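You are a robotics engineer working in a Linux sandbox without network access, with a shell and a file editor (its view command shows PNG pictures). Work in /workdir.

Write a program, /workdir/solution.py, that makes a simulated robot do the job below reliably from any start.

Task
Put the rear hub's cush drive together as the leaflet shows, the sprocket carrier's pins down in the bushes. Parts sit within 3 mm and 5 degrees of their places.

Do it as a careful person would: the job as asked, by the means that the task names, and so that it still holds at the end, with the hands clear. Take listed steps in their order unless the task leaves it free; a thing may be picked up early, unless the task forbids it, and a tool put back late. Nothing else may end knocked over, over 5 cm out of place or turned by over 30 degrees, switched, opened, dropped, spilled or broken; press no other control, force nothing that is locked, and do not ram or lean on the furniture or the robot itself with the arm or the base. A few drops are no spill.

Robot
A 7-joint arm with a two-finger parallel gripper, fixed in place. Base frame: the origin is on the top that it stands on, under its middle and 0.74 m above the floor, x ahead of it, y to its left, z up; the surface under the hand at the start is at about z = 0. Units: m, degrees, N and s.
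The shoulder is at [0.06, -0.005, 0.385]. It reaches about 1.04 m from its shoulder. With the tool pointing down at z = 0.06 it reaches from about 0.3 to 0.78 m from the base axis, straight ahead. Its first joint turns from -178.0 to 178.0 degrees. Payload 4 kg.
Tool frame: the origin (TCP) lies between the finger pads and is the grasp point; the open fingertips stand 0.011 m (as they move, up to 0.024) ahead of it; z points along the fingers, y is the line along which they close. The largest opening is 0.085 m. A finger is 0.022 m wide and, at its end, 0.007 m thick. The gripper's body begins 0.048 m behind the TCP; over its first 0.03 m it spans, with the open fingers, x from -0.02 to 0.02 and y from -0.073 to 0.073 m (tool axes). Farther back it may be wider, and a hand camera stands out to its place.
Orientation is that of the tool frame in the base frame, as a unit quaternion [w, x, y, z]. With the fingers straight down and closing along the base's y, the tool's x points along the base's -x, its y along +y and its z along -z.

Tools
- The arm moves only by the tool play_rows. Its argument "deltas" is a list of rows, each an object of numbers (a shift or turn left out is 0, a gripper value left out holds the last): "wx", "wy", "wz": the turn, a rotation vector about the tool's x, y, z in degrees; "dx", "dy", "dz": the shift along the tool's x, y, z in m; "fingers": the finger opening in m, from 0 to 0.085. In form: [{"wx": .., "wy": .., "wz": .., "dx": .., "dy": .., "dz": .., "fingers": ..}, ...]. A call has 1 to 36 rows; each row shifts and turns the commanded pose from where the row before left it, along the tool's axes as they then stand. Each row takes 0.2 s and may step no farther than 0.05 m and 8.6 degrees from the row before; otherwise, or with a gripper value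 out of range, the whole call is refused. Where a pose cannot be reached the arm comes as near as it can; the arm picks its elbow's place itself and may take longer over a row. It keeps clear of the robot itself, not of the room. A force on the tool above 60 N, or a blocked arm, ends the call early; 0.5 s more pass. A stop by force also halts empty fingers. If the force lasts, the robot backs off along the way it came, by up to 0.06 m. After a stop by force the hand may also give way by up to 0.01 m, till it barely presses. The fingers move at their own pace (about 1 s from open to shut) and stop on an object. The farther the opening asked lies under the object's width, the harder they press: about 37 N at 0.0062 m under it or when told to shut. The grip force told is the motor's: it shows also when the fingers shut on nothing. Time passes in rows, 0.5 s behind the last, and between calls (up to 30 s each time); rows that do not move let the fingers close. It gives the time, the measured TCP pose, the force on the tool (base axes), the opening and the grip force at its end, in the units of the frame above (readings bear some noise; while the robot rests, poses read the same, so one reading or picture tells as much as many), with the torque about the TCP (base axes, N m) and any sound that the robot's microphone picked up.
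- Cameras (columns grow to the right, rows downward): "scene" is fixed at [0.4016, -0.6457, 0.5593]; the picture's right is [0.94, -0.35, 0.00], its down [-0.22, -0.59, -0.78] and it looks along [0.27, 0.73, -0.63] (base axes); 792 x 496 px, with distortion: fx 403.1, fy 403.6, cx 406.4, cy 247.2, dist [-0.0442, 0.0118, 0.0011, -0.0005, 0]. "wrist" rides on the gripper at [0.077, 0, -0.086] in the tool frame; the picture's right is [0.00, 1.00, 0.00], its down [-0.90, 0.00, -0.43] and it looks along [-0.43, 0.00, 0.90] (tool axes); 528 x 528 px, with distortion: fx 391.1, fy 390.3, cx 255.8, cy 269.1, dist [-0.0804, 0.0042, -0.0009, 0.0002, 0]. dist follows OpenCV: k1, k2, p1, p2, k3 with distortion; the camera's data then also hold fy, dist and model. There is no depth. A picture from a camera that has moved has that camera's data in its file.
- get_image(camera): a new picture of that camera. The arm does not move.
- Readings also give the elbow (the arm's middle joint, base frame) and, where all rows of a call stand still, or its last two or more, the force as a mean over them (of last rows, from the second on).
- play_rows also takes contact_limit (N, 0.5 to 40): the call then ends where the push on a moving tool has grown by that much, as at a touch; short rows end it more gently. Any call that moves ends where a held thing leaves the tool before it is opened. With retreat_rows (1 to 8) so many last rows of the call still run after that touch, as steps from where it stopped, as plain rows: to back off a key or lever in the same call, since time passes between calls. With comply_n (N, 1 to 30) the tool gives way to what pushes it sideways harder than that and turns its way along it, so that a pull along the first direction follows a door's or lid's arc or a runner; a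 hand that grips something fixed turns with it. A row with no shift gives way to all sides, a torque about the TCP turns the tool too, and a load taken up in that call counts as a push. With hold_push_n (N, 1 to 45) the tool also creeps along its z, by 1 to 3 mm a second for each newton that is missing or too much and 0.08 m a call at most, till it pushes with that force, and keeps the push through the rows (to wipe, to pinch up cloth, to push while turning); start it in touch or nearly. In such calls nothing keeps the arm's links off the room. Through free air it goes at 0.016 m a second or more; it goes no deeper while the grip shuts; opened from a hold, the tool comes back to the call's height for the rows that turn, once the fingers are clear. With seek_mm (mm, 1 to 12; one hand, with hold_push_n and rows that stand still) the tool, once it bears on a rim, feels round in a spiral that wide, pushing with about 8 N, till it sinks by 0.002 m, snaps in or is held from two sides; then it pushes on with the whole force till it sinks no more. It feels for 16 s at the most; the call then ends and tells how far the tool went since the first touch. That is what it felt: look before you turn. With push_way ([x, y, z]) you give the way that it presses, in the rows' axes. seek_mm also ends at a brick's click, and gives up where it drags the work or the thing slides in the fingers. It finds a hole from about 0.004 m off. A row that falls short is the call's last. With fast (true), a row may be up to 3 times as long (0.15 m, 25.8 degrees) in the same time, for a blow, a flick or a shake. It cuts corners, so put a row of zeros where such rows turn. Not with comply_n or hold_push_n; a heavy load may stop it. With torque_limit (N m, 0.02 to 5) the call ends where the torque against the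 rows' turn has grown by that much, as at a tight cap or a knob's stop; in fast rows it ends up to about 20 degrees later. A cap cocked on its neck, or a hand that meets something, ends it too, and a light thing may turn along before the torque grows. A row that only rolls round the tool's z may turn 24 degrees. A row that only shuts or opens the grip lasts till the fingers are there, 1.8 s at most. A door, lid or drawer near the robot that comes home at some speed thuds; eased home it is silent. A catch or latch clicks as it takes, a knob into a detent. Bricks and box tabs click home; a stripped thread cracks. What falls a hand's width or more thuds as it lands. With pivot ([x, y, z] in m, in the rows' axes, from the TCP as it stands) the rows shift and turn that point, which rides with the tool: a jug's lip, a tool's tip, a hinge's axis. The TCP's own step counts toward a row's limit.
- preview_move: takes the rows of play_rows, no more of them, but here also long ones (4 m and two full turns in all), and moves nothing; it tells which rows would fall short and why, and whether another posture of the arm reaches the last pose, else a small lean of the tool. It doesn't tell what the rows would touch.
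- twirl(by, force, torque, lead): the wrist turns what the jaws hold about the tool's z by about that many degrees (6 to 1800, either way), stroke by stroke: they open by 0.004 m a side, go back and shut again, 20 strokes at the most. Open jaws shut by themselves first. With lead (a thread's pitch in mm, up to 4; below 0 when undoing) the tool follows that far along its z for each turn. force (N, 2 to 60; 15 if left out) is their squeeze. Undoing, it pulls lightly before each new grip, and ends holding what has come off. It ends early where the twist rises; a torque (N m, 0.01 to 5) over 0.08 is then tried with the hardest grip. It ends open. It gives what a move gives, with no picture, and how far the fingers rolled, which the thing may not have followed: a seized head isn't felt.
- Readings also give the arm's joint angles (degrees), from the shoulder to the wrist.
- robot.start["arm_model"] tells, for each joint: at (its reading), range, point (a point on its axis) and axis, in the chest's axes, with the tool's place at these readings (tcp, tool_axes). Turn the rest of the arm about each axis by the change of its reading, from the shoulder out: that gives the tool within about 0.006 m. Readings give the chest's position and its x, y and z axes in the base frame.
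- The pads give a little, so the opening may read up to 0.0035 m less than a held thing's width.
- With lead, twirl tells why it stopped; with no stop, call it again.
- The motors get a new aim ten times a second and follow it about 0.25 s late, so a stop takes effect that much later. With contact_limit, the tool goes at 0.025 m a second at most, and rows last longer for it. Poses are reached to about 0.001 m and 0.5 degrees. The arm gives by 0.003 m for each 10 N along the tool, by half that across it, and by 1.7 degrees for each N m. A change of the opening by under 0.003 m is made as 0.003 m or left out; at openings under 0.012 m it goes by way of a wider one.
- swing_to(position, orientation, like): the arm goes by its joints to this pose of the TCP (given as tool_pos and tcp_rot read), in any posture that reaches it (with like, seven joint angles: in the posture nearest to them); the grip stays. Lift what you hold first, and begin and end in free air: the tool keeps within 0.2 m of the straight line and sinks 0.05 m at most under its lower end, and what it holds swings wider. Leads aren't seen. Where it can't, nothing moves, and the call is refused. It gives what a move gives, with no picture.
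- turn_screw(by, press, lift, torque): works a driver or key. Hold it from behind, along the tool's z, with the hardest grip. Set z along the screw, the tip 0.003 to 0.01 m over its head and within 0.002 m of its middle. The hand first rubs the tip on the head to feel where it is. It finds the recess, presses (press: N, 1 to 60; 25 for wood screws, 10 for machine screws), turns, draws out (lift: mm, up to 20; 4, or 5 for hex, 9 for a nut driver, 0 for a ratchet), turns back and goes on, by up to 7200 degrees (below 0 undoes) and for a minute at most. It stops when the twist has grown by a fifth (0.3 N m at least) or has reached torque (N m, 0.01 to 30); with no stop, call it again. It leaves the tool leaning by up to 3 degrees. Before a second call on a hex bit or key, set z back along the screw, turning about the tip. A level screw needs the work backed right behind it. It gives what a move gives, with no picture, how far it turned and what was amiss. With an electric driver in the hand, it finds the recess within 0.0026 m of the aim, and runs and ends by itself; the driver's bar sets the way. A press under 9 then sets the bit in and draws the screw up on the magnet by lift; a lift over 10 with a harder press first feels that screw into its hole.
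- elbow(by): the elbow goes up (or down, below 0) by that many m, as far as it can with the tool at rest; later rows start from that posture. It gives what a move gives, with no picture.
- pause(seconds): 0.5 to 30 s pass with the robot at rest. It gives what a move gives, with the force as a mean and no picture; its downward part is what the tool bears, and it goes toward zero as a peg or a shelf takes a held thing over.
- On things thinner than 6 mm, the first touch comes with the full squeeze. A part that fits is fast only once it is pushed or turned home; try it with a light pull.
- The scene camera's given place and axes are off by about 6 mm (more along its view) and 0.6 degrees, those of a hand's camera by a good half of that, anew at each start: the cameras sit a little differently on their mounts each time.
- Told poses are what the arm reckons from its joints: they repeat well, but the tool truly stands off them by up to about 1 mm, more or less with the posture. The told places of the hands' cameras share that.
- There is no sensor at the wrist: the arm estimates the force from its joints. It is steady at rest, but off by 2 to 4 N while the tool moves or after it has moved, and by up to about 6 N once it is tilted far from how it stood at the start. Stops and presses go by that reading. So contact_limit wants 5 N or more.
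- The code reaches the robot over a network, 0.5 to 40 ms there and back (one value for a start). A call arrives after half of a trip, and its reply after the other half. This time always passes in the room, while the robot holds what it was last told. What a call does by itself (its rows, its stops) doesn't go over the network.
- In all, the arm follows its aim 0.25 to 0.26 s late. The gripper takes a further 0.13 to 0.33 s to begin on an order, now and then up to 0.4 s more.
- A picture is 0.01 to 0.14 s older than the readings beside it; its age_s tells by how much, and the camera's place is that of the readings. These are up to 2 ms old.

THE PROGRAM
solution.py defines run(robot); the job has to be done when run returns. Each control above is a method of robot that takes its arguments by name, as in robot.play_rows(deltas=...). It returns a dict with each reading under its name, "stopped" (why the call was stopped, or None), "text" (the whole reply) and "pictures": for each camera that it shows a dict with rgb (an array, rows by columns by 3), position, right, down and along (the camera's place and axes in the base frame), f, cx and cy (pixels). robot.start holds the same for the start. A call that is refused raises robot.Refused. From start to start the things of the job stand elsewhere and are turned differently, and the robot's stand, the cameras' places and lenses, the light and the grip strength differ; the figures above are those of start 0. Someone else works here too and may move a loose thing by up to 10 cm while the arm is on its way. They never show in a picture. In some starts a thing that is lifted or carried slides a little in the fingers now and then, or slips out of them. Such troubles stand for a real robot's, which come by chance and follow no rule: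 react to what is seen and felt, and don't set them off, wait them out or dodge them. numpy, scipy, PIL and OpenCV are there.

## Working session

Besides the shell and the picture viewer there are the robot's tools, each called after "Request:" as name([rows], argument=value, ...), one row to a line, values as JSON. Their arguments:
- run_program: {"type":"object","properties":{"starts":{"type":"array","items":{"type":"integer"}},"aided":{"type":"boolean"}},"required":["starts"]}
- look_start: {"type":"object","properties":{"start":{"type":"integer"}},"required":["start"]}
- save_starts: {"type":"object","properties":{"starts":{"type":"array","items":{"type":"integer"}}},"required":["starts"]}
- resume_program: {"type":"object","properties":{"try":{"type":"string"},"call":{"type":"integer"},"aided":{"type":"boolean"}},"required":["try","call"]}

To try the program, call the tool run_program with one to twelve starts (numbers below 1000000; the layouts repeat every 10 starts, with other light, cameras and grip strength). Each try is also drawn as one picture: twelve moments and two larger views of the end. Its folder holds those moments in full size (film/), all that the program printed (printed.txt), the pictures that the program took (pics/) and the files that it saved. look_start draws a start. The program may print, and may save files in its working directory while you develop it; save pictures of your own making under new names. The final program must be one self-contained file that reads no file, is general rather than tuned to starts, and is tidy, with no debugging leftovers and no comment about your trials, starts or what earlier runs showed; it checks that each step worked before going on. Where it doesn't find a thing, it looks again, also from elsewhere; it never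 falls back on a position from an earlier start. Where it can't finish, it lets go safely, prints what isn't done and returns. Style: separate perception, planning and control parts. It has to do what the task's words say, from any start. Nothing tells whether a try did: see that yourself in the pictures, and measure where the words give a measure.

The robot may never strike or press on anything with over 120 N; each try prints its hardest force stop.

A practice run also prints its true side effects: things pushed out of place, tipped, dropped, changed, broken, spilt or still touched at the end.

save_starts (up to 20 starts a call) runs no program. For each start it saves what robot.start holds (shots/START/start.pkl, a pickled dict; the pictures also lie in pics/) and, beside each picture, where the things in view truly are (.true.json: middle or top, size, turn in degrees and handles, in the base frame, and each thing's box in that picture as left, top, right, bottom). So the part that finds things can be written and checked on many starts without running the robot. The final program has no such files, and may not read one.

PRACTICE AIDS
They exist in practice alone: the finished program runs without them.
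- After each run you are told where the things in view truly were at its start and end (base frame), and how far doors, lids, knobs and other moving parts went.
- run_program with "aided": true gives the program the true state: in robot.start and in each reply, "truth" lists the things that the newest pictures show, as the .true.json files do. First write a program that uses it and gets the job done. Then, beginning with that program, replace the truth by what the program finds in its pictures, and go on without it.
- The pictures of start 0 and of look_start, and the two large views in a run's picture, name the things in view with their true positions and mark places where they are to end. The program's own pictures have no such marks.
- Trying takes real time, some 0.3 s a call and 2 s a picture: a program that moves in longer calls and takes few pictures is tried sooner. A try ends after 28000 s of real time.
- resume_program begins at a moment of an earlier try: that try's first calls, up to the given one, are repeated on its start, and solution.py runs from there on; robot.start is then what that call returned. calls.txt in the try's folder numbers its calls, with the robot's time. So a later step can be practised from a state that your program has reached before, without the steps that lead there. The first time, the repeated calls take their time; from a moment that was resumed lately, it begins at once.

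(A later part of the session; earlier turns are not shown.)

```bash
cd /workdir; sed -n 400,741p src/b_perception.py
```

```text
    side, face = map(colour, skin_of(part, picture.position))
    ring = picture.project(part.pos) + 0.035 * picture.scale(part.pos) * spokes(24)[:, :2]
    shown = [seen for seen in (side, face) if seen is not None]
    if not shown or not picture.shows(ring).any():
        return 0.0
    around = np.median(picture.sample(ring[picture.shows(ring)])[:, 0])
    brass = max(min(ramp(yellow - red, 0.08, 0.18), ramp(yellow + 0.5 * max(bright - 5.1, 0), 0.22, 0.36))
                for bright, red, yellow in shown)
    if part.kind is TUBE:
        return brass
    if part.kind is SPACER:
        dark = ramp(around - face[0], 0.1, 0.35) if side is None else ramp(around - side[0], 0.5, 0.85)
        return dark * ramp(shown[0][2], 0.22, 0.14)
    if face is None:
        return ramp(around - side[0], 0.9, 0.6) * ramp(side[2], 0.24, 0.14)
    return (1 - brass) * ramp(around - face[0], 0.2, 0.5)


def edge_maps(patch):
    """How clearly a patch shows an edge, for 3 sorts of contrast and 16 outward directions."""
    dx, dy = (cv2.Sobel(patch, cv2.CV_32F, *order, scale=0.25) for order in ((1, 0), (0, 1)))
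    change = np.array([c * dx + s * dy for c, s, _ in spokes(16).astype(np.float32)])
    strength = np.stack([change[..., 0], np.linalg.norm(change, axis=-1), change[..., 2]])
    clarity = clarity_of(strength - 0.8 * np.abs(np.roll(strength, 4, axis=1)))
    cross = cv2.getStructuringElement(cv2.MORPH_CROSS, (3, 3))
    return np.array([[cv2.dilate(one, cross) for one in sort] for sort in clarity])


def rough_matches(picture, spot, kinds, attitudes):
    """Slide the outlines of small parts round a spot.

    Yields (part, pixel) for the best match of each kind: upright, tipped over, and tipped over crosswise to that.
    """
    half, slide = 40, 16
    middle, zoom = picture.project(spot), 650 / picture.scale(spot)
    grid = middle + np.stack(np.meshgrid(*[np.arange(-half - 0.25, half + 0.5, 0.5)] * 2), axis=-1) / zoom
    patch = cv2.resize(picture.sample(grid), None, fx=0.5, fy=0.5, interpolation=cv2.INTER_AREA)
    maps = edge_maps(patch) * picture.shows(grid[::2, ::2])
    if np.sum(maps[1, :, 12:-12, 12:-12].max(axis=0) > 0.45) < 100:
        return
    windows = np.lib.stride_tricks.sliding_window_view(maps, (2 * slide + 1,) * 2, axis=(2, 3))
    for kind in kinds:
        if kind is TUBE and np.sum(patch[..., 2] - patch[..., 1] > 0.18) < 40:
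            continue
        matches = []
        for rot in attitudes:
            part = Body(kind, spot, rot)
            edges = edges_of(part, picture.position)
            pixels, normals = trace(picture, edges)
            x, y = np.clip(np.round((pixels - middle) * zoom).astype(int) + half - slide, 0, 2 * (half - slide)).T
            contrast = edges[:, 9:]
            sort = np.where(contrast.any(axis=1), np.abs(contrast).argmax(axis=1), 1)
            direction = np.round(np.arctan2(*normals.T[::-1]) * 8 / np.pi).astype(int) + 8 * (contrast.sum(axis=1) < 0)
            _, score, _, best = cv2.minMaxLoc(windows[sort, direction % 16, y, x].mean(axis=0))
            matches.append((score, part, middle + (np.array(best) - slide) / zoom))
        upright, others = matches[0], sorted(matches[1:], key=lambda match: -match[0])
        crosswise = next(match for match in others if abs(match[1].axis @ others[0][1].axis) < 0.6)
        yield from (match[1:] for match in (upright, others[0], crosswise) if match[0] > 0.36)


def rests_flat(part):
    """Whether a part stands or lies level on the board or the bench."""
    foot = part.pos[2] - part.half_height
    return min(abs(foot), abs(foot - BOARD_TOP)) < 0.002 and abs(wrap(part.tilt, 90)) < 1


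def resting_prior(part):
    return leeway(0.005, 1e-5, 0.01, 10) if rests_flat(part) else leeway(0.005, 0.005, 8, 8)


def spots_in_view(picture, scene, height, farthest):
    """Points at a height over the board and the bench round it, each with its distance from the hub or the carrier."""
    steps = [np.arange(-side / 2 - 0.26, side / 2 + 0.27, 0.04) for side in BOARD_SIZE]
    spots = scene.board.to_world(list(product(*steps, [height])))
    spots = spots[(np.linalg.norm(spots - picture.position, axis=1) < farthest) & picture.sees(spots, scene.fixtures())]
    distances = [np.linalg.norm(spots[:, :2] - body.pos[:2], axis=1) for body in scene.large_bodies()]
    return zip(spots, np.min(distances, axis=0))


def placements(part, pixel, picture, scene):
    """A part that shows at a pixel, as it could rest on the board, on the bench or across the board's edge."""
    for floor in (BOARD_TOP, 0.0):
        guess = replace(part, pos=picture.onto(pixel, floor + part.half_height))
        margin = scene.board.margin(guess.pos)
        if any(thing.distance(guess.pos) < 0.006 for thing in [scene.hub, *scene.fixtures()]):
            continue
        if margin > -0.004 if floor else margin < -0.006:
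            yield guess, resting_prior(guess)
        if floor and -0.016 < margin < 0.004:
            yield guess, leeway(0.005, 0.005, 15, 15)


def find_small_parts(picture, scene):
    """Candidates for the small parts on the board and the bench."""
    kinds = [kind for kind in SMALL_KINDS if kind in scene.wanted()]
    attitudes = [np.eye(3)] + [frame_along(axis) for axis in spokes(24)[:12]]
    for spot, distance in spots_in_view(picture, scene, 0.022, 0.6):
        for part, pixel in rough_matches(picture, spot, kinds, attitudes) if distance > 0.07 else ():
            for guess, prior in placements(part, pixel, picture, scene):
                seen = fit(guess, [picture], scene.large_bodies(), 0.003, prior)
                yield seen
                if seen.kind is BUSH and seen.tilt > 45 and agreement(seen, picture) > 0.24:
                    # a shadow or a gleam along its side may have been taken for its outline
                    for aside in (0.005, -0.005):
                        yield fit(replace(seen, pos=seen.pos + aside * seen.rot[:, 1]), [picture], [], 0.002, prior)


def find_carrier(picture, scene):
    """Candidates for the carrier, found by its yellow sprocket."""
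    _, red, yellow = np.moveaxis(picture.channels, -1, 0)
    leaning = [np.eye(3)] + [Rotation.from_rotvec(15 * axis, degrees=True).as_matrix() for axis in spokes(6)]
    for centre in rings_in(picture, ramp(yellow - red, 0.12, 0.25), 0.05, 0.05, 0.075):
        line = np.linspace(centre, picture.position, 30)
        if scene.board.margin(centre) < -0.2 or any(thing.distance(line).min() < 0 for thing in scene.fixtures()):
            continue
        for rot, height in product(leaning, (0.044, 0.07)):
            guess = Body(CARRIER, picture.onto(picture.project(centre), height) - SPROCKET_FACE * rot[:, 2], rot)
            carrier = fit_spun(guess, picture, [], 0.008, leeway(0.01, 0.01, 5, 5))
            yield on_its_pins(carrier, picture, scene)
            if agreement(carrier, picture) > 0.42:
                return


def on_its_pins(carrier, picture, scene):
    """A carrier that is about level just over the board, fitted again at the height that it must have."""
    height = BOARD_TOP + CARRIER.length / 2 + 0.04 * np.radians(carrier.tilt)
    if carrier.tilt > 4 or abs(carrier.pos[2] - height) > 0.012 or scene.board.margin(carrier.pos) < 0:
        return carrier
    top = picture.onto(picture.project(carrier.pos + SPROCKET_FACE * carrier.axis), height + SPROCKET_FACE)
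    guess = replace(carrier, pos=top - SPROCKET_FACE * carrier.axis)
    return fit(guess, [picture], [], 0.003, leeway(0.005, 0.0001, 2, 5))


def overlap(part, other, picture):
    """The share of the smaller of two parts' outlines that the other covers in a picture."""
    hulls = [cv2.convexHull(picture.project(body.outline_points()).astype(np.float32)) for body in (part, other)]
    return cv2.intersectConvexConvex(*hulls)[0] / max(min(map(cv2.contourArea, hulls)), 1.0)


def belief(part, picture, blockers):
    """How sure a picture is of a part that was not expected there: by its whole outline and its colours."""
    if part.kind is CARRIER:
        return agreement(part, picture)
    edges, seen, marks = support(part, picture, blockers)
    tall = picture.in_the_way([thing for thing in blockers if not isinstance(thing, Board)], part)
    whole = ramp(picture.sees(edges[:, :3], tall).mean(), 0.65, 0.85) * ramp(seen.mean(), 0.4, 0.6)
    sure = marks.sum() / max(seen.sum(), 1) * whole * colour_match(part, picture, blockers)
    sure *= 1.0 if rests_flat(part) else 0.8
    if sure and not len(skin_of(part, picture.position)[1]):
        along, across = edges[:, 6:9] @ part.axis, edges[:, 6:9] @ np.cross(part.axis, picture.position - part.pos)
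        borders = [along > 0.5, along < -0.5, (abs(along) < 0.5) & (across > 0), (abs(along) < 0.5) & (across < 0)]
        weakest = sorted(marks[border].sum() / max(border.sum(), 1) for border in borders)
        sure *= ramp(weakest[0] if part.kind is BUSH else weakest[1], 0.04, 0.16)
    return sure


def measure_at_rest(body, picture, blockers, prior=None, least=0.2):
    """A body measured anew close to where it was, or None if it does not show there."""
    seen = fit(body, [picture], blockers, 0.004, resting_prior(body) if prior is None else prior)
    colour = colour_match(seen, picture, blockers) if body.kind in SMALL_KINDS else 1.0
    seen.mark = agreement(seen, picture, blockers) * (0.6 + 0.4 * colour)
    return seen if seen.mark > least else None


def measure_in_hand(part, picture):
    """The tool-frame pose of a part between the pads, where it may have slid or swung; None if it does not show."""
    position, axes, _ = picture.hand
    across = unit(np.cross(axes[:, 1], part.axis))
    frame = np.kron(np.eye(2), np.column_stack([across, np.cross(part.axis, across), part.axis]))
    prior = frame @ np.diag(1 / np.array([0.002, 0.001, 0.003, *np.radians([0.5, 3, 4])]) ** 2) @ frame.T
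    held, best, best_mark = part.into(position, axes), None, 0.24
    for swing in (0, 15, -15):
        for slide in (0.0, 0.005, 0.01):
            guess = held.out_of(np.zeros(3), turn("y", swing)).out_of(position - slide * UP, axes)
            seen = fit(guess, [picture], [], 0.003, prior)
            if agreement(seen, picture) > best_mark:
                best, best_mark = seen.into(position, axes), agreement(seen, picture)
        if best_mark > 0.35:
            break
    return best


def surest_first(parts):
    return sorted(parts, key=lambda part: -part.mark)


def laid_flat(part):
    """For a part that seemed to lean on the board's edge: how it would lie flat on the bench or the board."""
    if part.kind is CARRIER or part.tilt < 45 or part.pos[2] > 0.035 or rests_flat(part):
        return []
    rot = frame_along(unit(part.axis * [1, 1, 0]))
    return [Body(part.kind, np.append(part.pos[:2], floor + part.kind.radius), rot) for floor in (0.0, BOARD_TOP)]


def follow_parts(picture, scene):
    """Measure the known loose parts anew and forget those that ought to show but don't. Gives those that show."""
    shown = []
    for part in list(scene.loose):
        blockers = scene.solids(without=part)
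        in_view = share_in_view(part, picture, blockers) * (np.linalg.norm(part.pos - picture.position) < 0.45)
        guesses = [part, *laid_flat(part)] if in_view > 0.4 else []
        seen = surest_first(filter(None, (measure_at_rest(guess, picture, blockers) for guess in guesses)))[:1]
        if seen or in_view > 0.8:
            scene.loose.remove(part)
        scene.loose += seen
        shown += seen
    return shown


def update_parts(picture, scene):
    """Bring the scene's loose parts up to date: follow the known ones, then add those that are new."""
    shown = follow_parts(picture, scene)

    def same_thing(part, other):
        if CARRIER in (part.kind, other.kind):
            return part.kind is other.kind
        return overlap(part, other, picture) > 0.3 if other in shown else np.linalg.norm(part.pos - other.pos) < 0.025

    def admit(candidates):
        blockers = scene.fixtures() + scene.large_bodies()
        rated = [replace(part, mark=belief(part, picture, blockers)) for part in candidates]
        for part in surest_first(rated):
            rivals = [other for other in scene.loose if same_thing(part, other)]
            least = 0.21 + 0.15 * ramp(-scene.board.margin(part.pos), 0.08, 0.2)
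            if part.mark > max([least] + [rival.mark + 0.03 for rival in rivals if rival in shown]):
                scene.loose = [other for other in scene.loose if other not in rivals] + [part]
                shown.append(part)

    if CARRIER in scene.wanted() and not any(part.kind is CARRIER and part.mark > 0.35 for part in shown):
        admit(find_carrier(picture, scene))
    admit(find_small_parts(picture, scene))
    for kind in SMALL_KINDS:
        surplus = surest_first(part for part in scene.loose if part.kind is kind)[scene.wanted().count(kind):]
        scene.loose = [part for part in scene.loose if part not in surplus or part.mark > 0.35]


# --- on top of the hub and the carrier --------------------------------------------

def follow_hub(picture, scene, held=()):
    """Measure the hub anew, by the carrier once that covers it. Tells whether it shows about where it was."""
    blockers = [part for part in [*held, *scene.fitted()] if part.kind in SMALL_KINDS]
    level = leeway(0.005, 1e-5, 0.01, 5)
    seen = measure_at_rest(scene.platforms()[0], picture, blockers, level, least=0.13 if held else 0.25)
    if seen:
        scene.move_hub(seen.pos, seen.yaw)
    return seen is not None


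def find_moved_hub(picture, scene):
    """Look for the hub, or for the carrier on it, all over the board. Tells whether it was found."""
    top = scene.platforms()[0]
    for seen in [find_hub(picture)] if top.kind is HUB else find_carrier(picture, scene):
        if seen and agreement(seen, picture) > 0.27 and scene.board.margin(seen.pos) > 0:
            scene.move_hub(picture.onto(picture.project(seen.pos), top.pos[2]), seen.yaw)
            if top.kind is HUB:
                scene.filled.clear()    # which pocket is which has to be seen anew
            follow_hub(picture, scene)
            return True
    return False


def shows_seated(picture, scene, seat):
    """Whether a picture from close above shows a part right down in a seat."""
    sight = picture.position - seat.target.pos
    if np.linalg.norm(sight) > 0.36 or unit(sight)[2] < 0.7:
        return False
    blockers = [scene.hub, *scene.fitted()]
    seen = fit(seat.target, [picture], blockers, 0.003, leeway(0.001, 0.003, 1, 5))
    return agreement(seen, picture, blockers) > 0.32 and seat.holds(seen)


def update_seats(pictures, scene, indices, needed):
    """Count those of some seats as filled that enough of the pictures show so."""
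    for index in sorted(set(indices) - scene.filled):
        seat = scene.seats[index]
        ready = seat.target.kind in (TUBE, BUSH) or scene.filled >= set(range(index))
        if ready and sum(shows_seated(picture, scene, seat) for picture in pictures) >= needed:
            scene.filled.add(index)
            scene.loose = [part for part in scene.loose if np.linalg.norm(part.pos - seat.target.pos) > 0.015]


def register(picture, body, blockers):
    """Shift a picture's camera so that it shows a resting body just where that is known to be."""
    blockers = [part for part in blockers if part.kind in SMALL_KINDS]
    seen = measure_at_rest(body, picture, blockers, leeway(0.003, 0.002, 0.01, 2))
    if seen:
        picture.told = picture.told[0] + body.pos - seen.pos, picture.told[1]


def fallen_mark(part, picture, blockers):
    """How well a picture bears out a part on bare metal, whose gleam may tint it."""
    return agreement(part, picture, blockers) * (0.3 + 0.7 * colour_match(part, picture, blockers))


def fallen_candidates(picture, scene, under):
    """The likeliest small parts, in any attitude, that one picture shows on a body. Their depth is uncertain."""
    kinds = [kind for kind in SMALL_KINDS if kind in scene.wanted()]
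    attitudes = [np.eye(3)] + [frame_along(axis) for axis in spokes(24)[:12]]
    attitudes += [frame_along(unit(axis + rise * UP)) for axis in spokes(12) for rise in (0.6, 1.7)]
    steps = np.arange(-0.1, 0.11, 0.033)
    spots = under.pos + [[x, y, 0.028] for x, y in product(steps, steps) if np.hypot(x, y) < 0.115]
    found = []
    for spot in spots[picture.shows(picture.project(spots))]:
        for part, pixel in rough_matches(picture, spot, kinds, attitudes):
            guess = replace(part, pos=picture.onto(pixel, spot[2]))
            seen = fit(guess, [picture], [], 0.003, leeway(0.01, 0.01, 15, 15))
            found.append(replace(seen, mark=fallen_mark(seen, picture, [])))
    return surest_first(found)[:25]


def find_fallen_parts(pictures, scene, under):
    """The small parts on a body that pictures from several sides agree on."""
    blockers = [*scene.large_bodies(), *scene.fitted()]

    def mark(part):
        marks = [fallen_mark(part, picture, blockers) for picture in pictures]
        return (np.mean(marks) + np.min(marks)) / 2

    def rough_mark(part):
        return sum(nearby_edges(picture, *trace(picture, edges), edges[:, 9:], 4.0)[1].mean()
                   for picture in pictures for edges in [edges_of(part, picture.position)])

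    found = []
    for picture in pictures:
        for part in fallen_candidates(picture, scene, under):
            pixel, heights = picture.project(part.pos), under.pos[2] + np.arange(-0.004, 0.052, 0.005)
            guess = max((replace(part, pos=picture.onto(pixel, z)) for z in heights), key=rough_mark)
            seen = fit(guess, pictures, blockers, 0.004, leeway(0.01, 0.01, 15, 15))
            found.append(replace(seen, mark=mark(seen)))
    return surest_first(found)


def update_fallen_parts(pictures, scene, under):
    """Bring up to date what lies on a body, from pictures that show it from several sides."""
    scene.loose = [part for part in scene.loose if part.kind is CARRIER or rests_flat(part)
                   or np.linalg.norm(part.pos[:2] - under.pos[:2]) > 0.11]
    for part in find_fallen_parts(pictures, scene, under):
        others = [body for body in scene.bodies() if body.kind in SMALL_KINDS]
        if (part.mark > 0.29 and all(np.linalg.norm(part.pos - other.pos) > 0.022 for other in others)
                and all(body.distance(part.pos) > 0.0 for body in scene.large_bodies())):
            scene.loose.append(part)
```

```bash
cd /workdir; cat src/c_planning.py
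```

```text
# =============================================================================
# Planning
#
# A tool pose is [x, y, z, heading, roll, lean]; arrays may hold many of them.
# The heading is that of the tool's -x and a positive lean points the fingers
# that way. Headings lie within one turn below the arm's azimuth, which keeps
# moves between them away from the last joint's end stop.
# =============================================================================

FINGERS_DOWN = np.diag([-1.0, 1.0, -1.0])
SHOULDER = np.array([0.06, 0.0, 0.385])
UPPER_ARM, FOREARM, WRIST_TO_TCP = 0.4208, 0.3143, 0.3095
TRANSIT_MARGIN = 0.012
TRANSIT_FLOOR = 0.06        # clears a small part that stands where none is known
SWING_FLOOR = 0.25          # lower down, the hand moves only along planned ways
STANDOFF = 0.06
DETOUR = 2.5                # the cost of first shifting a part to where it is easier to get at
SURVEYED_BORDER = 0.35      # farther from the board, the bench counts as blocked up to the leaflet's height


def tool_axes(poses):
    angles = np.asarray(poses)[..., 3:] * [1, 1, -1]
    return turn("ZXY", angles) @ FINGERS_DOWN


def azimuth(points):
    """Direction from the shoulder, continuous all round the arm's front and sides."""
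    return np.degrees(np.arctan2(points[..., 1] - SHOULDER[1], points[..., 0] - SHOULDER[0]))


def as_poses(positions, axes, near=None):
    angles = Rotation.from_matrix(axes @ FINGERS_DOWN).as_euler("ZXY", degrees=True) * [1, 1, -1]
    middle = azimuth(positions - WRIST_TO_TCP * axes[..., 2]) - 180 if near is None else near
    angles[..., 0] = middle + wrap(angles[..., 0] - middle)
    return np.concatenate([np.broadcast_to(positions, angles.shape), angles], axis=-1)


def shifted(poses, by):
    moved = np.array(poses, float)
    moved[..., :3] += by
    return moved


def backed_off(poses, by):
    return shifted(poses, -by * tool_axes(poses)[..., 2])


def steps_between(way, stride, twist):
    """Poses along the straight legs of a way, no farther apart than a stride and a twist."""
    poses = [np.asarray(way[0], float)[None]]
    for a, b in zip(way, way[1:]):
        count = np.ceil(max(np.linalg.norm(b[:3] - a[:3]) / stride,
                            np.hypot(abs(b[3] - a[3]) + abs(b[5] - a[5]) / 2, np.linalg.norm(b[4:] - a[4:])) / twist))
        poses.append(np.linspace(a, b, int(count) + 1)[1:])
    return np.vstack(poses)


def elbow_and_wrist(poses):
    """Where the arm's middle joints are with the elbow at its highest."""
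    wrist = backed_off(poses, WRIST_TO_TCP)[..., :3]
    span = np.linalg.norm(wrist - SHOULDER, axis=-1, keepdims=True)
    out = (wrist - SHOULDER) / span
    cosine = np.clip((span ** 2 + FOREARM ** 2 - UPPER_ARM ** 2) / (2 * span * FOREARM), -1, 1)
    return wrist - FOREARM * (cosine * out + np.sqrt(1 - cosine ** 2) * np.cross(unit(np.cross(UP, out)), out)), wrist


def strain(poses, slack=0.0):
    """How awkward poses are for the arm with its elbow up; infinite where they are out of reach."""
    axes = tool_axes(poses)
    tool_y, tool_z = axes[..., 1], axes[..., 2]
    elbow, wrist = elbow_and_wrist(poses)
    span = np.linalg.norm(wrist - SHOULDER, axis=-1)
    sideways = unit(np.cross(UP, wrist - SHOULDER))
    forearm = unit(wrist - elbow)
    hinge = np.cross(forearm, tool_z)
    bend = np.degrees(np.arccos(np.clip(np.sum(forearm * tool_z, -1), -1, 1)))
    inward_bend = np.degrees(np.arcsin(np.clip(np.sum(hinge * sideways, -1), -1, 1)))
    hinge = hinge + 0.4 * sideways
    twist = np.degrees(np.arctan2(np.sum(np.cross(tool_y, hinge) * tool_z, -1), np.sum(tool_y * hinge, -1)))
    rough = poses[..., 3] - azimuth(wrist)
    last_joint = np.abs(180 + rough + wrap(twist - rough))
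    cost = (np.maximum(span - 0.69, 0) / 0.03 + np.maximum(0.28 - span, 0) / 0.03 + np.maximum(bend - 95, 0) / 15
            + np.maximum(last_joint - 110, 0) / 30 + np.maximum(15 - inward_bend, 0) / 25)
    within = ((span < 0.728 + 0.004 * slack) & (span > 0.252 - 0.006 * slack) & (bend < 112 + 4 * slack)
              & (last_joint < 155 + 40 * slack) & (inward_bend > -25 - 15 * slack)
              & (np.linalg.norm(poses[..., :2] - SHOULDER[:2], axis=-1) > 0.2 - 0.03 * slack))
    return np.where(within, cost, np.inf)


@lru_cache(maxsize=None)
def hand_points(opening_mm):
    """Points on the hand's skin and the extra room that each needs for its spacing."""
    points, padding = [], []
    for index, box in enumerate(finger_boxes(opening_mm / 1000) + HAND_BOXES):
        spacing, pad = (0.007, 0.0) if index < 4 else (0.01, 0.001) if index < 6 else (0.022, 0.006)
        grid = np.array(list(product(*[np.linspace(a, b, int(np.ceil(abs(b - a) / spacing)) + 1) for a, b in box])))
        skin = np.any([np.isclose(grid[:, i], end) for i in range(3) for end in box[i]], axis=0)
        points.append(grid[skin])
        padding.append(np.full(skin.sum(), pad))
    return np.vstack(points), np.concatenate(padding)


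def hand_at(poses, opening, held=None):
    """The points of the hand, and of what it holds, at each pose, with their padding."""
    points, padding = hand_points(round(opening * 1000))
    if held:
        outline = held.outline_points()
        points, padding = np.vstack([points, outline]), np.append(padding, np.full(len(outline), 0.002))
    return points @ np.swapaxes(tool_axes(poses), 1, 2) + poses[:, None, :3], padding


def room_at(scene, points, without=None, berth=0.0):
    """Distance of points from the nearest obstacle; parts count as wider by the berth."""
    surveyed = scene.board.margin(points) + SURVEYED_BORDER if scene.board else np.full(points.shape[:-1], -1.0)
    gaps = [points[..., 2], corner_distance(surveyed, points[..., 2] - LEAFLET_HEIGHT),
            *[thing.distance(points) for thing in scene.fixtures()]]
    if scene.leaflet:
        gaps += [scene.leaflet.distance(points) - 0.002, LEAFLET_DEPTH - scene.leaflet.local(points)[..., 0]]
    gap = np.min(gaps, axis=0)
    low_down = points[..., 2] < 0.16
    for body in scene.bodies(without):
        gap[low_down] = np.minimum(gap[low_down], body.distance(points[low_down]) - berth)
    return gap


def clearance(scene, poses, opening, held=None, without=None, berth=0.0):
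    """The least room round the hand, and round what it holds, at each pose."""
    poses, room = np.atleast_2d(poses), []
    for some in np.array_split(poses, len(poses) // 100 + 1):
        points, padding = hand_at(some, opening, held)
        room.append((room_at(scene, points, without, berth) - padding).min(axis=1))
    return np.concatenate(room)


def plan_route(scene, start, goal, opening, held=None):
    """The lowest clear way between two poses, as a list of poses, or None."""
    margin = min(TRANSIT_MARGIN, clearance(scene, [start, goal], opening, held).min() - 0.002)
    ends = np.array([start, goal])
    ends[:, 2] += np.maximum(TRANSIT_FLOOR - hand_at(ends, opening, held)[0][..., 2].min(axis=1), 0.0)
    for rise in (None, 0.0, 0.02, 0.04, 0.07, 0.11, 0.16, 0.24):
        a, b = ends.copy()
        if rise is not None:
            a[2] = b[2] = max(a[2], b[2]) + rise
        middle = (a + b) / 2
        middle[:2] = SHOULDER[:2] + 0.48 * unit(middle[:2] - SHOULDER[:2])
        for via in ([], [np.append(b[:3], a[3:])], [np.append(a[:3], b[3:])],
                    [np.append(middle[:3], a[3:]), np.append(middle[:3], b[3:])]):
            way = [start, a, *via, b, goal]
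            poses = steps_between(way, 0.015, 6)
            if np.isfinite(strain(poses[1:], slack=1)).all() and clearance(scene, poses, opening, held).min() >= margin:
                return way
    return None


def effort(poses, start):
    """A small cost for turning the hand away from how it stands."""
    return np.linalg.norm(poses[..., 3:] - start[3:], axis=-1) / 300


def best_first(costs, count=8):
    return [index for index in np.argsort(costs)[:count] if np.isfinite(costs[index])]


def rest_pose(start):
    """A nearby pose high over the bench, and the joint angles that reach it with the elbow up and the wrist unturned.

    It lies towards the front, which keeps the elbow away from the mast on the robot's stand.
    """
    bearing = float(np.clip(azimuth(start), -60, 60))
    position = SHOULDER * [1, 1, 0] + 0.42 * spokes(1, bearing)[0] + 0.36 * UP
    return np.append(position, [bearing - 180, 0.0, 0.0]), [bearing, 18.0, 0.0, 92.0, 0.0, 70.0, 0.0]


@dataclass(eq=False)
class View:
    """A wish for a picture. The slant is the angle between the line of sight and the vertical."""
    target: np.ndarray
    distance: float
    slant: float = 10.0
    heading: float = None


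def plan_views(scene, view, start):
    """Poses, best first, from which the hand camera has the view's target above the open fingers."""
    sight = unit(np.array([-0.3, 0.0, 0.95]))
    axes = tool_axes(np.array([[0, 0, 0, h, 0, lean] for h in range(0, 360, 15) for lean in range(-48, 25, 8)], float))
    cameras = view.target - view.distance * axes @ sight
    poses = as_poses(cameras - axes @ CAMERA_IN_TOOL, axes)
    cost = strain(poses) + np.abs(np.degrees(np.arccos(-(axes @ sight)[:, 2])) - view.slant) / 15
    cost += effort(poses, start) if view.heading is None else np.abs(wrap(poses[:, 3] - view.heading)) / 25
    keep = np.isfinite(cost)
    poses, cameras, cost = poses[keep], cameras[keep], cost[keep]
    if not len(poses):
        return []
    cost[clearance(scene, poses, FULL_OPENING) < 0.02] = np.inf
    if scene.leaflet:
        cost[scene.leaflet.distance(np.linspace(view.target, cameras, 12)).min(axis=0) < 0] = np.inf
    return [poses[index] for index in best_first(cost)]


def plan_search(scene, attempt):
    """Rounds of views: over the board, along its edges, then farther out. Each attempt looks from other places."""
    def grid(xs, ys, distance, slant):
        spots = scene.board.to_world(list(product(xs, ys, [0.0]))) + 0.06 * min(attempt, 1) * spokes(1, 140 * attempt)
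        return [View(spot, distance, slant) for spot in spots if np.linalg.norm(spot[:2] - SHOULDER[:2]) > 0.18]

    yield grid((-0.22, 0.0, 0.22), [0.0], 0.4, 5)
    yield grid((-0.3, -0.1, 0.1, 0.3), (-0.15, 0.15), 0.27, 10)
    yield grid((-0.45, -0.22, 0.0, 0.22, 0.45), (-0.3, 0.3), 0.32, 20) + grid((-0.45, 0.45), (-0.1, 0.1), 0.32, 20)


@dataclass(eq=False)
class Grasp:
    pose: np.ndarray
    width: float        # of the part between the pads
    opening: float      # of the jaws on the way in
    held: Body          # the part in the tool frame, its z towards the end that is to be the top
    cost: float

    def following(self, before, after):
        """The same grasp on a part whose measured pose has changed a little."""
        axis = after.axis * np.sign(after.axis @ before.axis)
        swing = Rotation.align_vectors([axis], [before.axis])[0].as_matrix()
        position = after.pos + swing @ (self.pose[:3] - before.pos)
        return replace(self, pose=as_poses(position, swing @ tool_axes(self.pose), near=self.pose[3]))


def side_grips(part, ends, spins, lean, height, beyond=0.0):
    """Grips across a part that aim at a height on its axis and reach a little beyond it.

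    Each is the part's frame, the tool's axes and the fingertips' place in that frame, and the width.
    """
    for end, spin in product(ends, spins):
        frame = part.rot if part.kind is CARRIER else frame_along(end * part.axis)
        axes = turn("ZY", [spin, -lean]) @ FINGERS_DOWN
        yield frame, axes, height * UP + beyond * axes[:, 2], 2 * part.kind.radius


def end_grips(part):
    """Grips on a lying part's two faces."""
    for end, spin, beyond in product((1, -1), range(0, 360, 15), (0.007, 0.003, -0.002)):
        axes = turn("ZX", [spin, 90])
        yield frame_along(end * part.axis), axes, beyond * axes[:, 2], part.kind.length


def grips_for(part, purpose):
    """Grips to 'fit' a part in its seat, to 'stand' it on end or to 'shift' it as it lies; each with a cost."""
    up = 1 if part.axis[2] >= 0 else -1
    if purpose == "fit":
        for lean in range(-32, 33, 8):
            depth = part.kind.grip_depth - 0.007 * abs(np.sin(np.radians(lean)))
            for grip in side_grips(part, [up], range(0, 360, 15), lean, part.kind.length / 2 - depth):
                yield *grip, abs(lean) / 12
        return
    spins = [side + roll for side in (0, 180) for roll in (-18, -12, -6, 0, 6, 12, 18)]
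    leans = (-58, -52, -46, 26, 32, 38, 44) if purpose == "stand" else range(-90, 91, 15)
    places = {(-0.003, 0.002): 0.0, (-0.004, -0.001): 0.3, (-0.005, -0.004): 0.9, (0.001, 0.002): 0.3}
    for lean, (height, beyond) in product(leans, places):
        cost = places[height, beyond]
        if purpose == "stand":
            lowest = height - beyond * np.cos(np.radians(lean)) - PAD_HALF_WIDTH * abs(np.sin(np.radians(lean)))
            if lowest < 0.003 - part.kind.length / 2:
                continue
            cost += abs(lean - 38) / 20 if lean > 0 else 0.8 + abs(lean + 52) / 15
        for grip in side_grips(part, (1, -1), spins if part.tilt > 45 else range(0, 360, 15), lean, height, beyond):
            yield *grip, cost
    if purpose == "shift" and part.tilt > 45:
        for grip in end_grips(part):
            yield *grip, 0.5


def plan_grasps(scene, part, purpose, start):
    """Clear grasps within reach, best first."""
    frames, local, tips, widths, cost = map(np.array, zip(*grips_for(part, purpose)))
    axes = frames @ local
    tcps = tips - np.array([fingertip_reach(width) for width in widths])[:, None] * local[..., 2]
    downward = np.flatnonzero((axes[:, 2, 2] < -0.4) & (np.abs(axes[:, 2, 1]) < 0.45))
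    if not len(downward):
        return []
    poses = as_poses(part.pos + np.einsum("nij,nj->ni", frames, tcps)[downward], axes[downward])
    cost = (cost[downward] + strain(poses) + 0.3 * strain(backed_off(poses, STANDOFF), slack=1)
            + np.abs(poses[:, 4]) / 10 + effort(poses, start))
    for failed in scene.misgrips:
        cost += 1.5 * (np.linalg.norm(poses[:, :3] - failed[:3], axis=1) < 0.02) * (effort(poses, failed) < 0.1)
    ranked = []
    for i in best_first(cost, 400):
        k = downward[i]
        if len(ranked) >= 8 and cost[i] > sorted(grasp.cost for grasp in ranked)[7]:
            break
        for extra, penalty in ((0.016, 0.0), (0.008, 1.0)):
            opening = widths[k] + extra
            closing = shifted(poses[i], (fingertip_reach(widths[k]) - fingertip_reach(opening)) * axes[k, :, 2])
            way = [closing, shifted(poses[i], 0.03 * UP), *[backed_off(poses[i], by) for by in (0.012, 0.03, STANDOFF)]]
            room = clearance(scene, way, opening, without=part).min()
            if room > 0.0012:
                sight_line = np.linspace(part.pos, poses[i, :3] + axes[k] @ CAMERA_IN_TOOL, 25)
                hidden = ramp(room_at(scene, sight_line, without=part).min(), 0.008, 0.0)
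                crowded = ramp(clearance(scene, way, opening, without=part, berth=0.01).min(), 0.0, -0.008)
                penalty += max(0.005 - room, 0) / 0.002 + 2 * hidden + crowded
                held = Body(part.kind, -tcps[k] @ local[k], local[k].T)
                ranked.append(Grasp(poses[i], widths[k], opening, held, cost[i] + penalty))
                break
    return sorted(ranked, key=lambda grasp: grasp.cost)[:8]


def plan_pick(scene, kind, start, last_resort=False):
    """The part to take on the way to fitting one of a kind, and what for; None if there is none.

    As a last resort come parts that the hand has missed often, then others that lie beside them or on the hub.
    """
    def misgrips(part):
        return count_near(scene.misgrips, part.pos, 0.04)

    def rank(part):
        away = np.linalg.norm(part.pos[:2] - scene.hub.pos[:2])
        return misgrips(part) // 2, away > HUB_FLANGE, part.tilt > 30, away

    def cost(part, purpose):
        return min((grasp.cost for grasp in plan_grasps(scene, part, purpose, start)), default=np.inf)

    parts = sorted((part for part in scene.loose if part.kind is kind), key=rank)
    if last_resort:
        parts += [other for body in [scene.hub, *parts] for other in scene.loose
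                  if other.kind is not kind and other.distance(body.pos) < 0.06]
    else:
        parts = [part for part in parts if misgrips(part) < 4]
    for part in parts:
        if part.kind is kind and not scene.free_seats(kind, without=part) and part.distance(scene.hub.pos) > HUB_FLANGE:
            continue
        purpose = "fit" if part.tilt < 30 else "stand"
        direct, detour = cost(part, purpose), DETOUR * (1 + 2 * count_near(scene.put_aside, part.pos, 0.03))
        if direct > detour and part.kind is not CARRIER and cost(part, "shift") + detour < direct:
            return part, "shift"
        if np.isfinite(direct):
            return part, purpose
    return None


def pose_to_hold(held, target, near=None):
    """The tool pose that brings a held part to a target pose."""
    axes = target.rot @ held.rot.T
    return as_poses(target.pos - axes @ held.pos, axes, near)


def plan_hovers(scene, held, seat, start, width, height):
    """Poses, best first, that hold a part upright with its foot at a height over its seat's mouth."""
    kind = held.kind
    spins = seat.target.yaw + np.arange(0, 360, 72 if kind is CARRIER else 15)
    centre = np.append(seat.target.pos[:2], seat.mouth + height + kind.length / 2)
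    poses = np.array([pose_to_hold(held, Body(kind, centre, turn("z", spin))) for spin in spins])
    entered = shifted(poses, -(height + 0.008) * UP)
    room = clearance(scene, entered, width + 0.01)
    cost = strain(poses) + effort(poses, start) + np.where(room > 0.001, np.maximum(0.004 - room, 0) / 0.002, np.inf)
    return [poses[index] for index in best_first(cost)]


def plan_set_downs(scene, held, rot, start, width):
    """Poses, best first, that rest a held part, turned from rot about the vertical, on a free spot of the board.

    A lying part is best laid across the arm's reach: so it is easiest to stand up.
    """
    grid = np.array(list(product(*[np.arange(0.035 - side / 2, side / 2 - 0.03, 0.02) for side in BOARD_SIZE], [0.0])))
    spots = scene.board.to_world(grid)
    outline = Body(held.kind, np.zeros(3), rot).outline_points()
    spots[:, 2] = BOARD_TOP - outline[:, 2].min()
    girth = np.linalg.norm(outline[:, :2], axis=1).max()
    to_edge = (BOARD_SIZE / 2 - np.abs(grid[:, :2])).min(axis=1)
    room = np.min([to_edge, *[body.distance(spots) for body in scene.bodies()]], axis=0) - girth
    reach = np.linalg.norm(spots[:, :2] - SHOULDER[:2], axis=1)
    cost = (np.where(room > 0.015, np.maximum(0.05 - room, 0) / 0.015, np.inf)
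            + np.maximum(np.abs(reach - 0.52) - 0.1, 0) / 0.03
            + np.linalg.norm(spots[:, :2] - start[:2], axis=1) / 0.3 + count_near(scene.put_aside, spots, 0.03))
    chosen = best_first(cost, 25)
    if not chosen:
        return []
    placed = [Body(held.kind, spots[index], turn("z", spin) @ rot) for index in chosen for spin in range(0, 360, 20)]
    poses = np.array([pose_to_hold(held, part) for part in placed])
    lengthwise = np.array([part.axis[:2] @ unit(part.pos[:2] - SHOULDER[:2]) for part in placed])
    cost = np.repeat(cost[chosen], 18) + strain(poses) + effort(poses, start) + 4 * lengthwise ** 2
    chosen = best_first(cost, 150)
    if not chosen:
        return []
    poses, cost = poses[chosen], cost[chosen]
    cost += np.maximum(0.12 - room_at(scene, elbow_and_wrist(poses)[1]), 0) / 0.03
    cost[clearance(scene, poses, width + 0.016, berth=0.012) < 0.001] = np.inf
    return [poses[index] for index in best_first(cost)]
```

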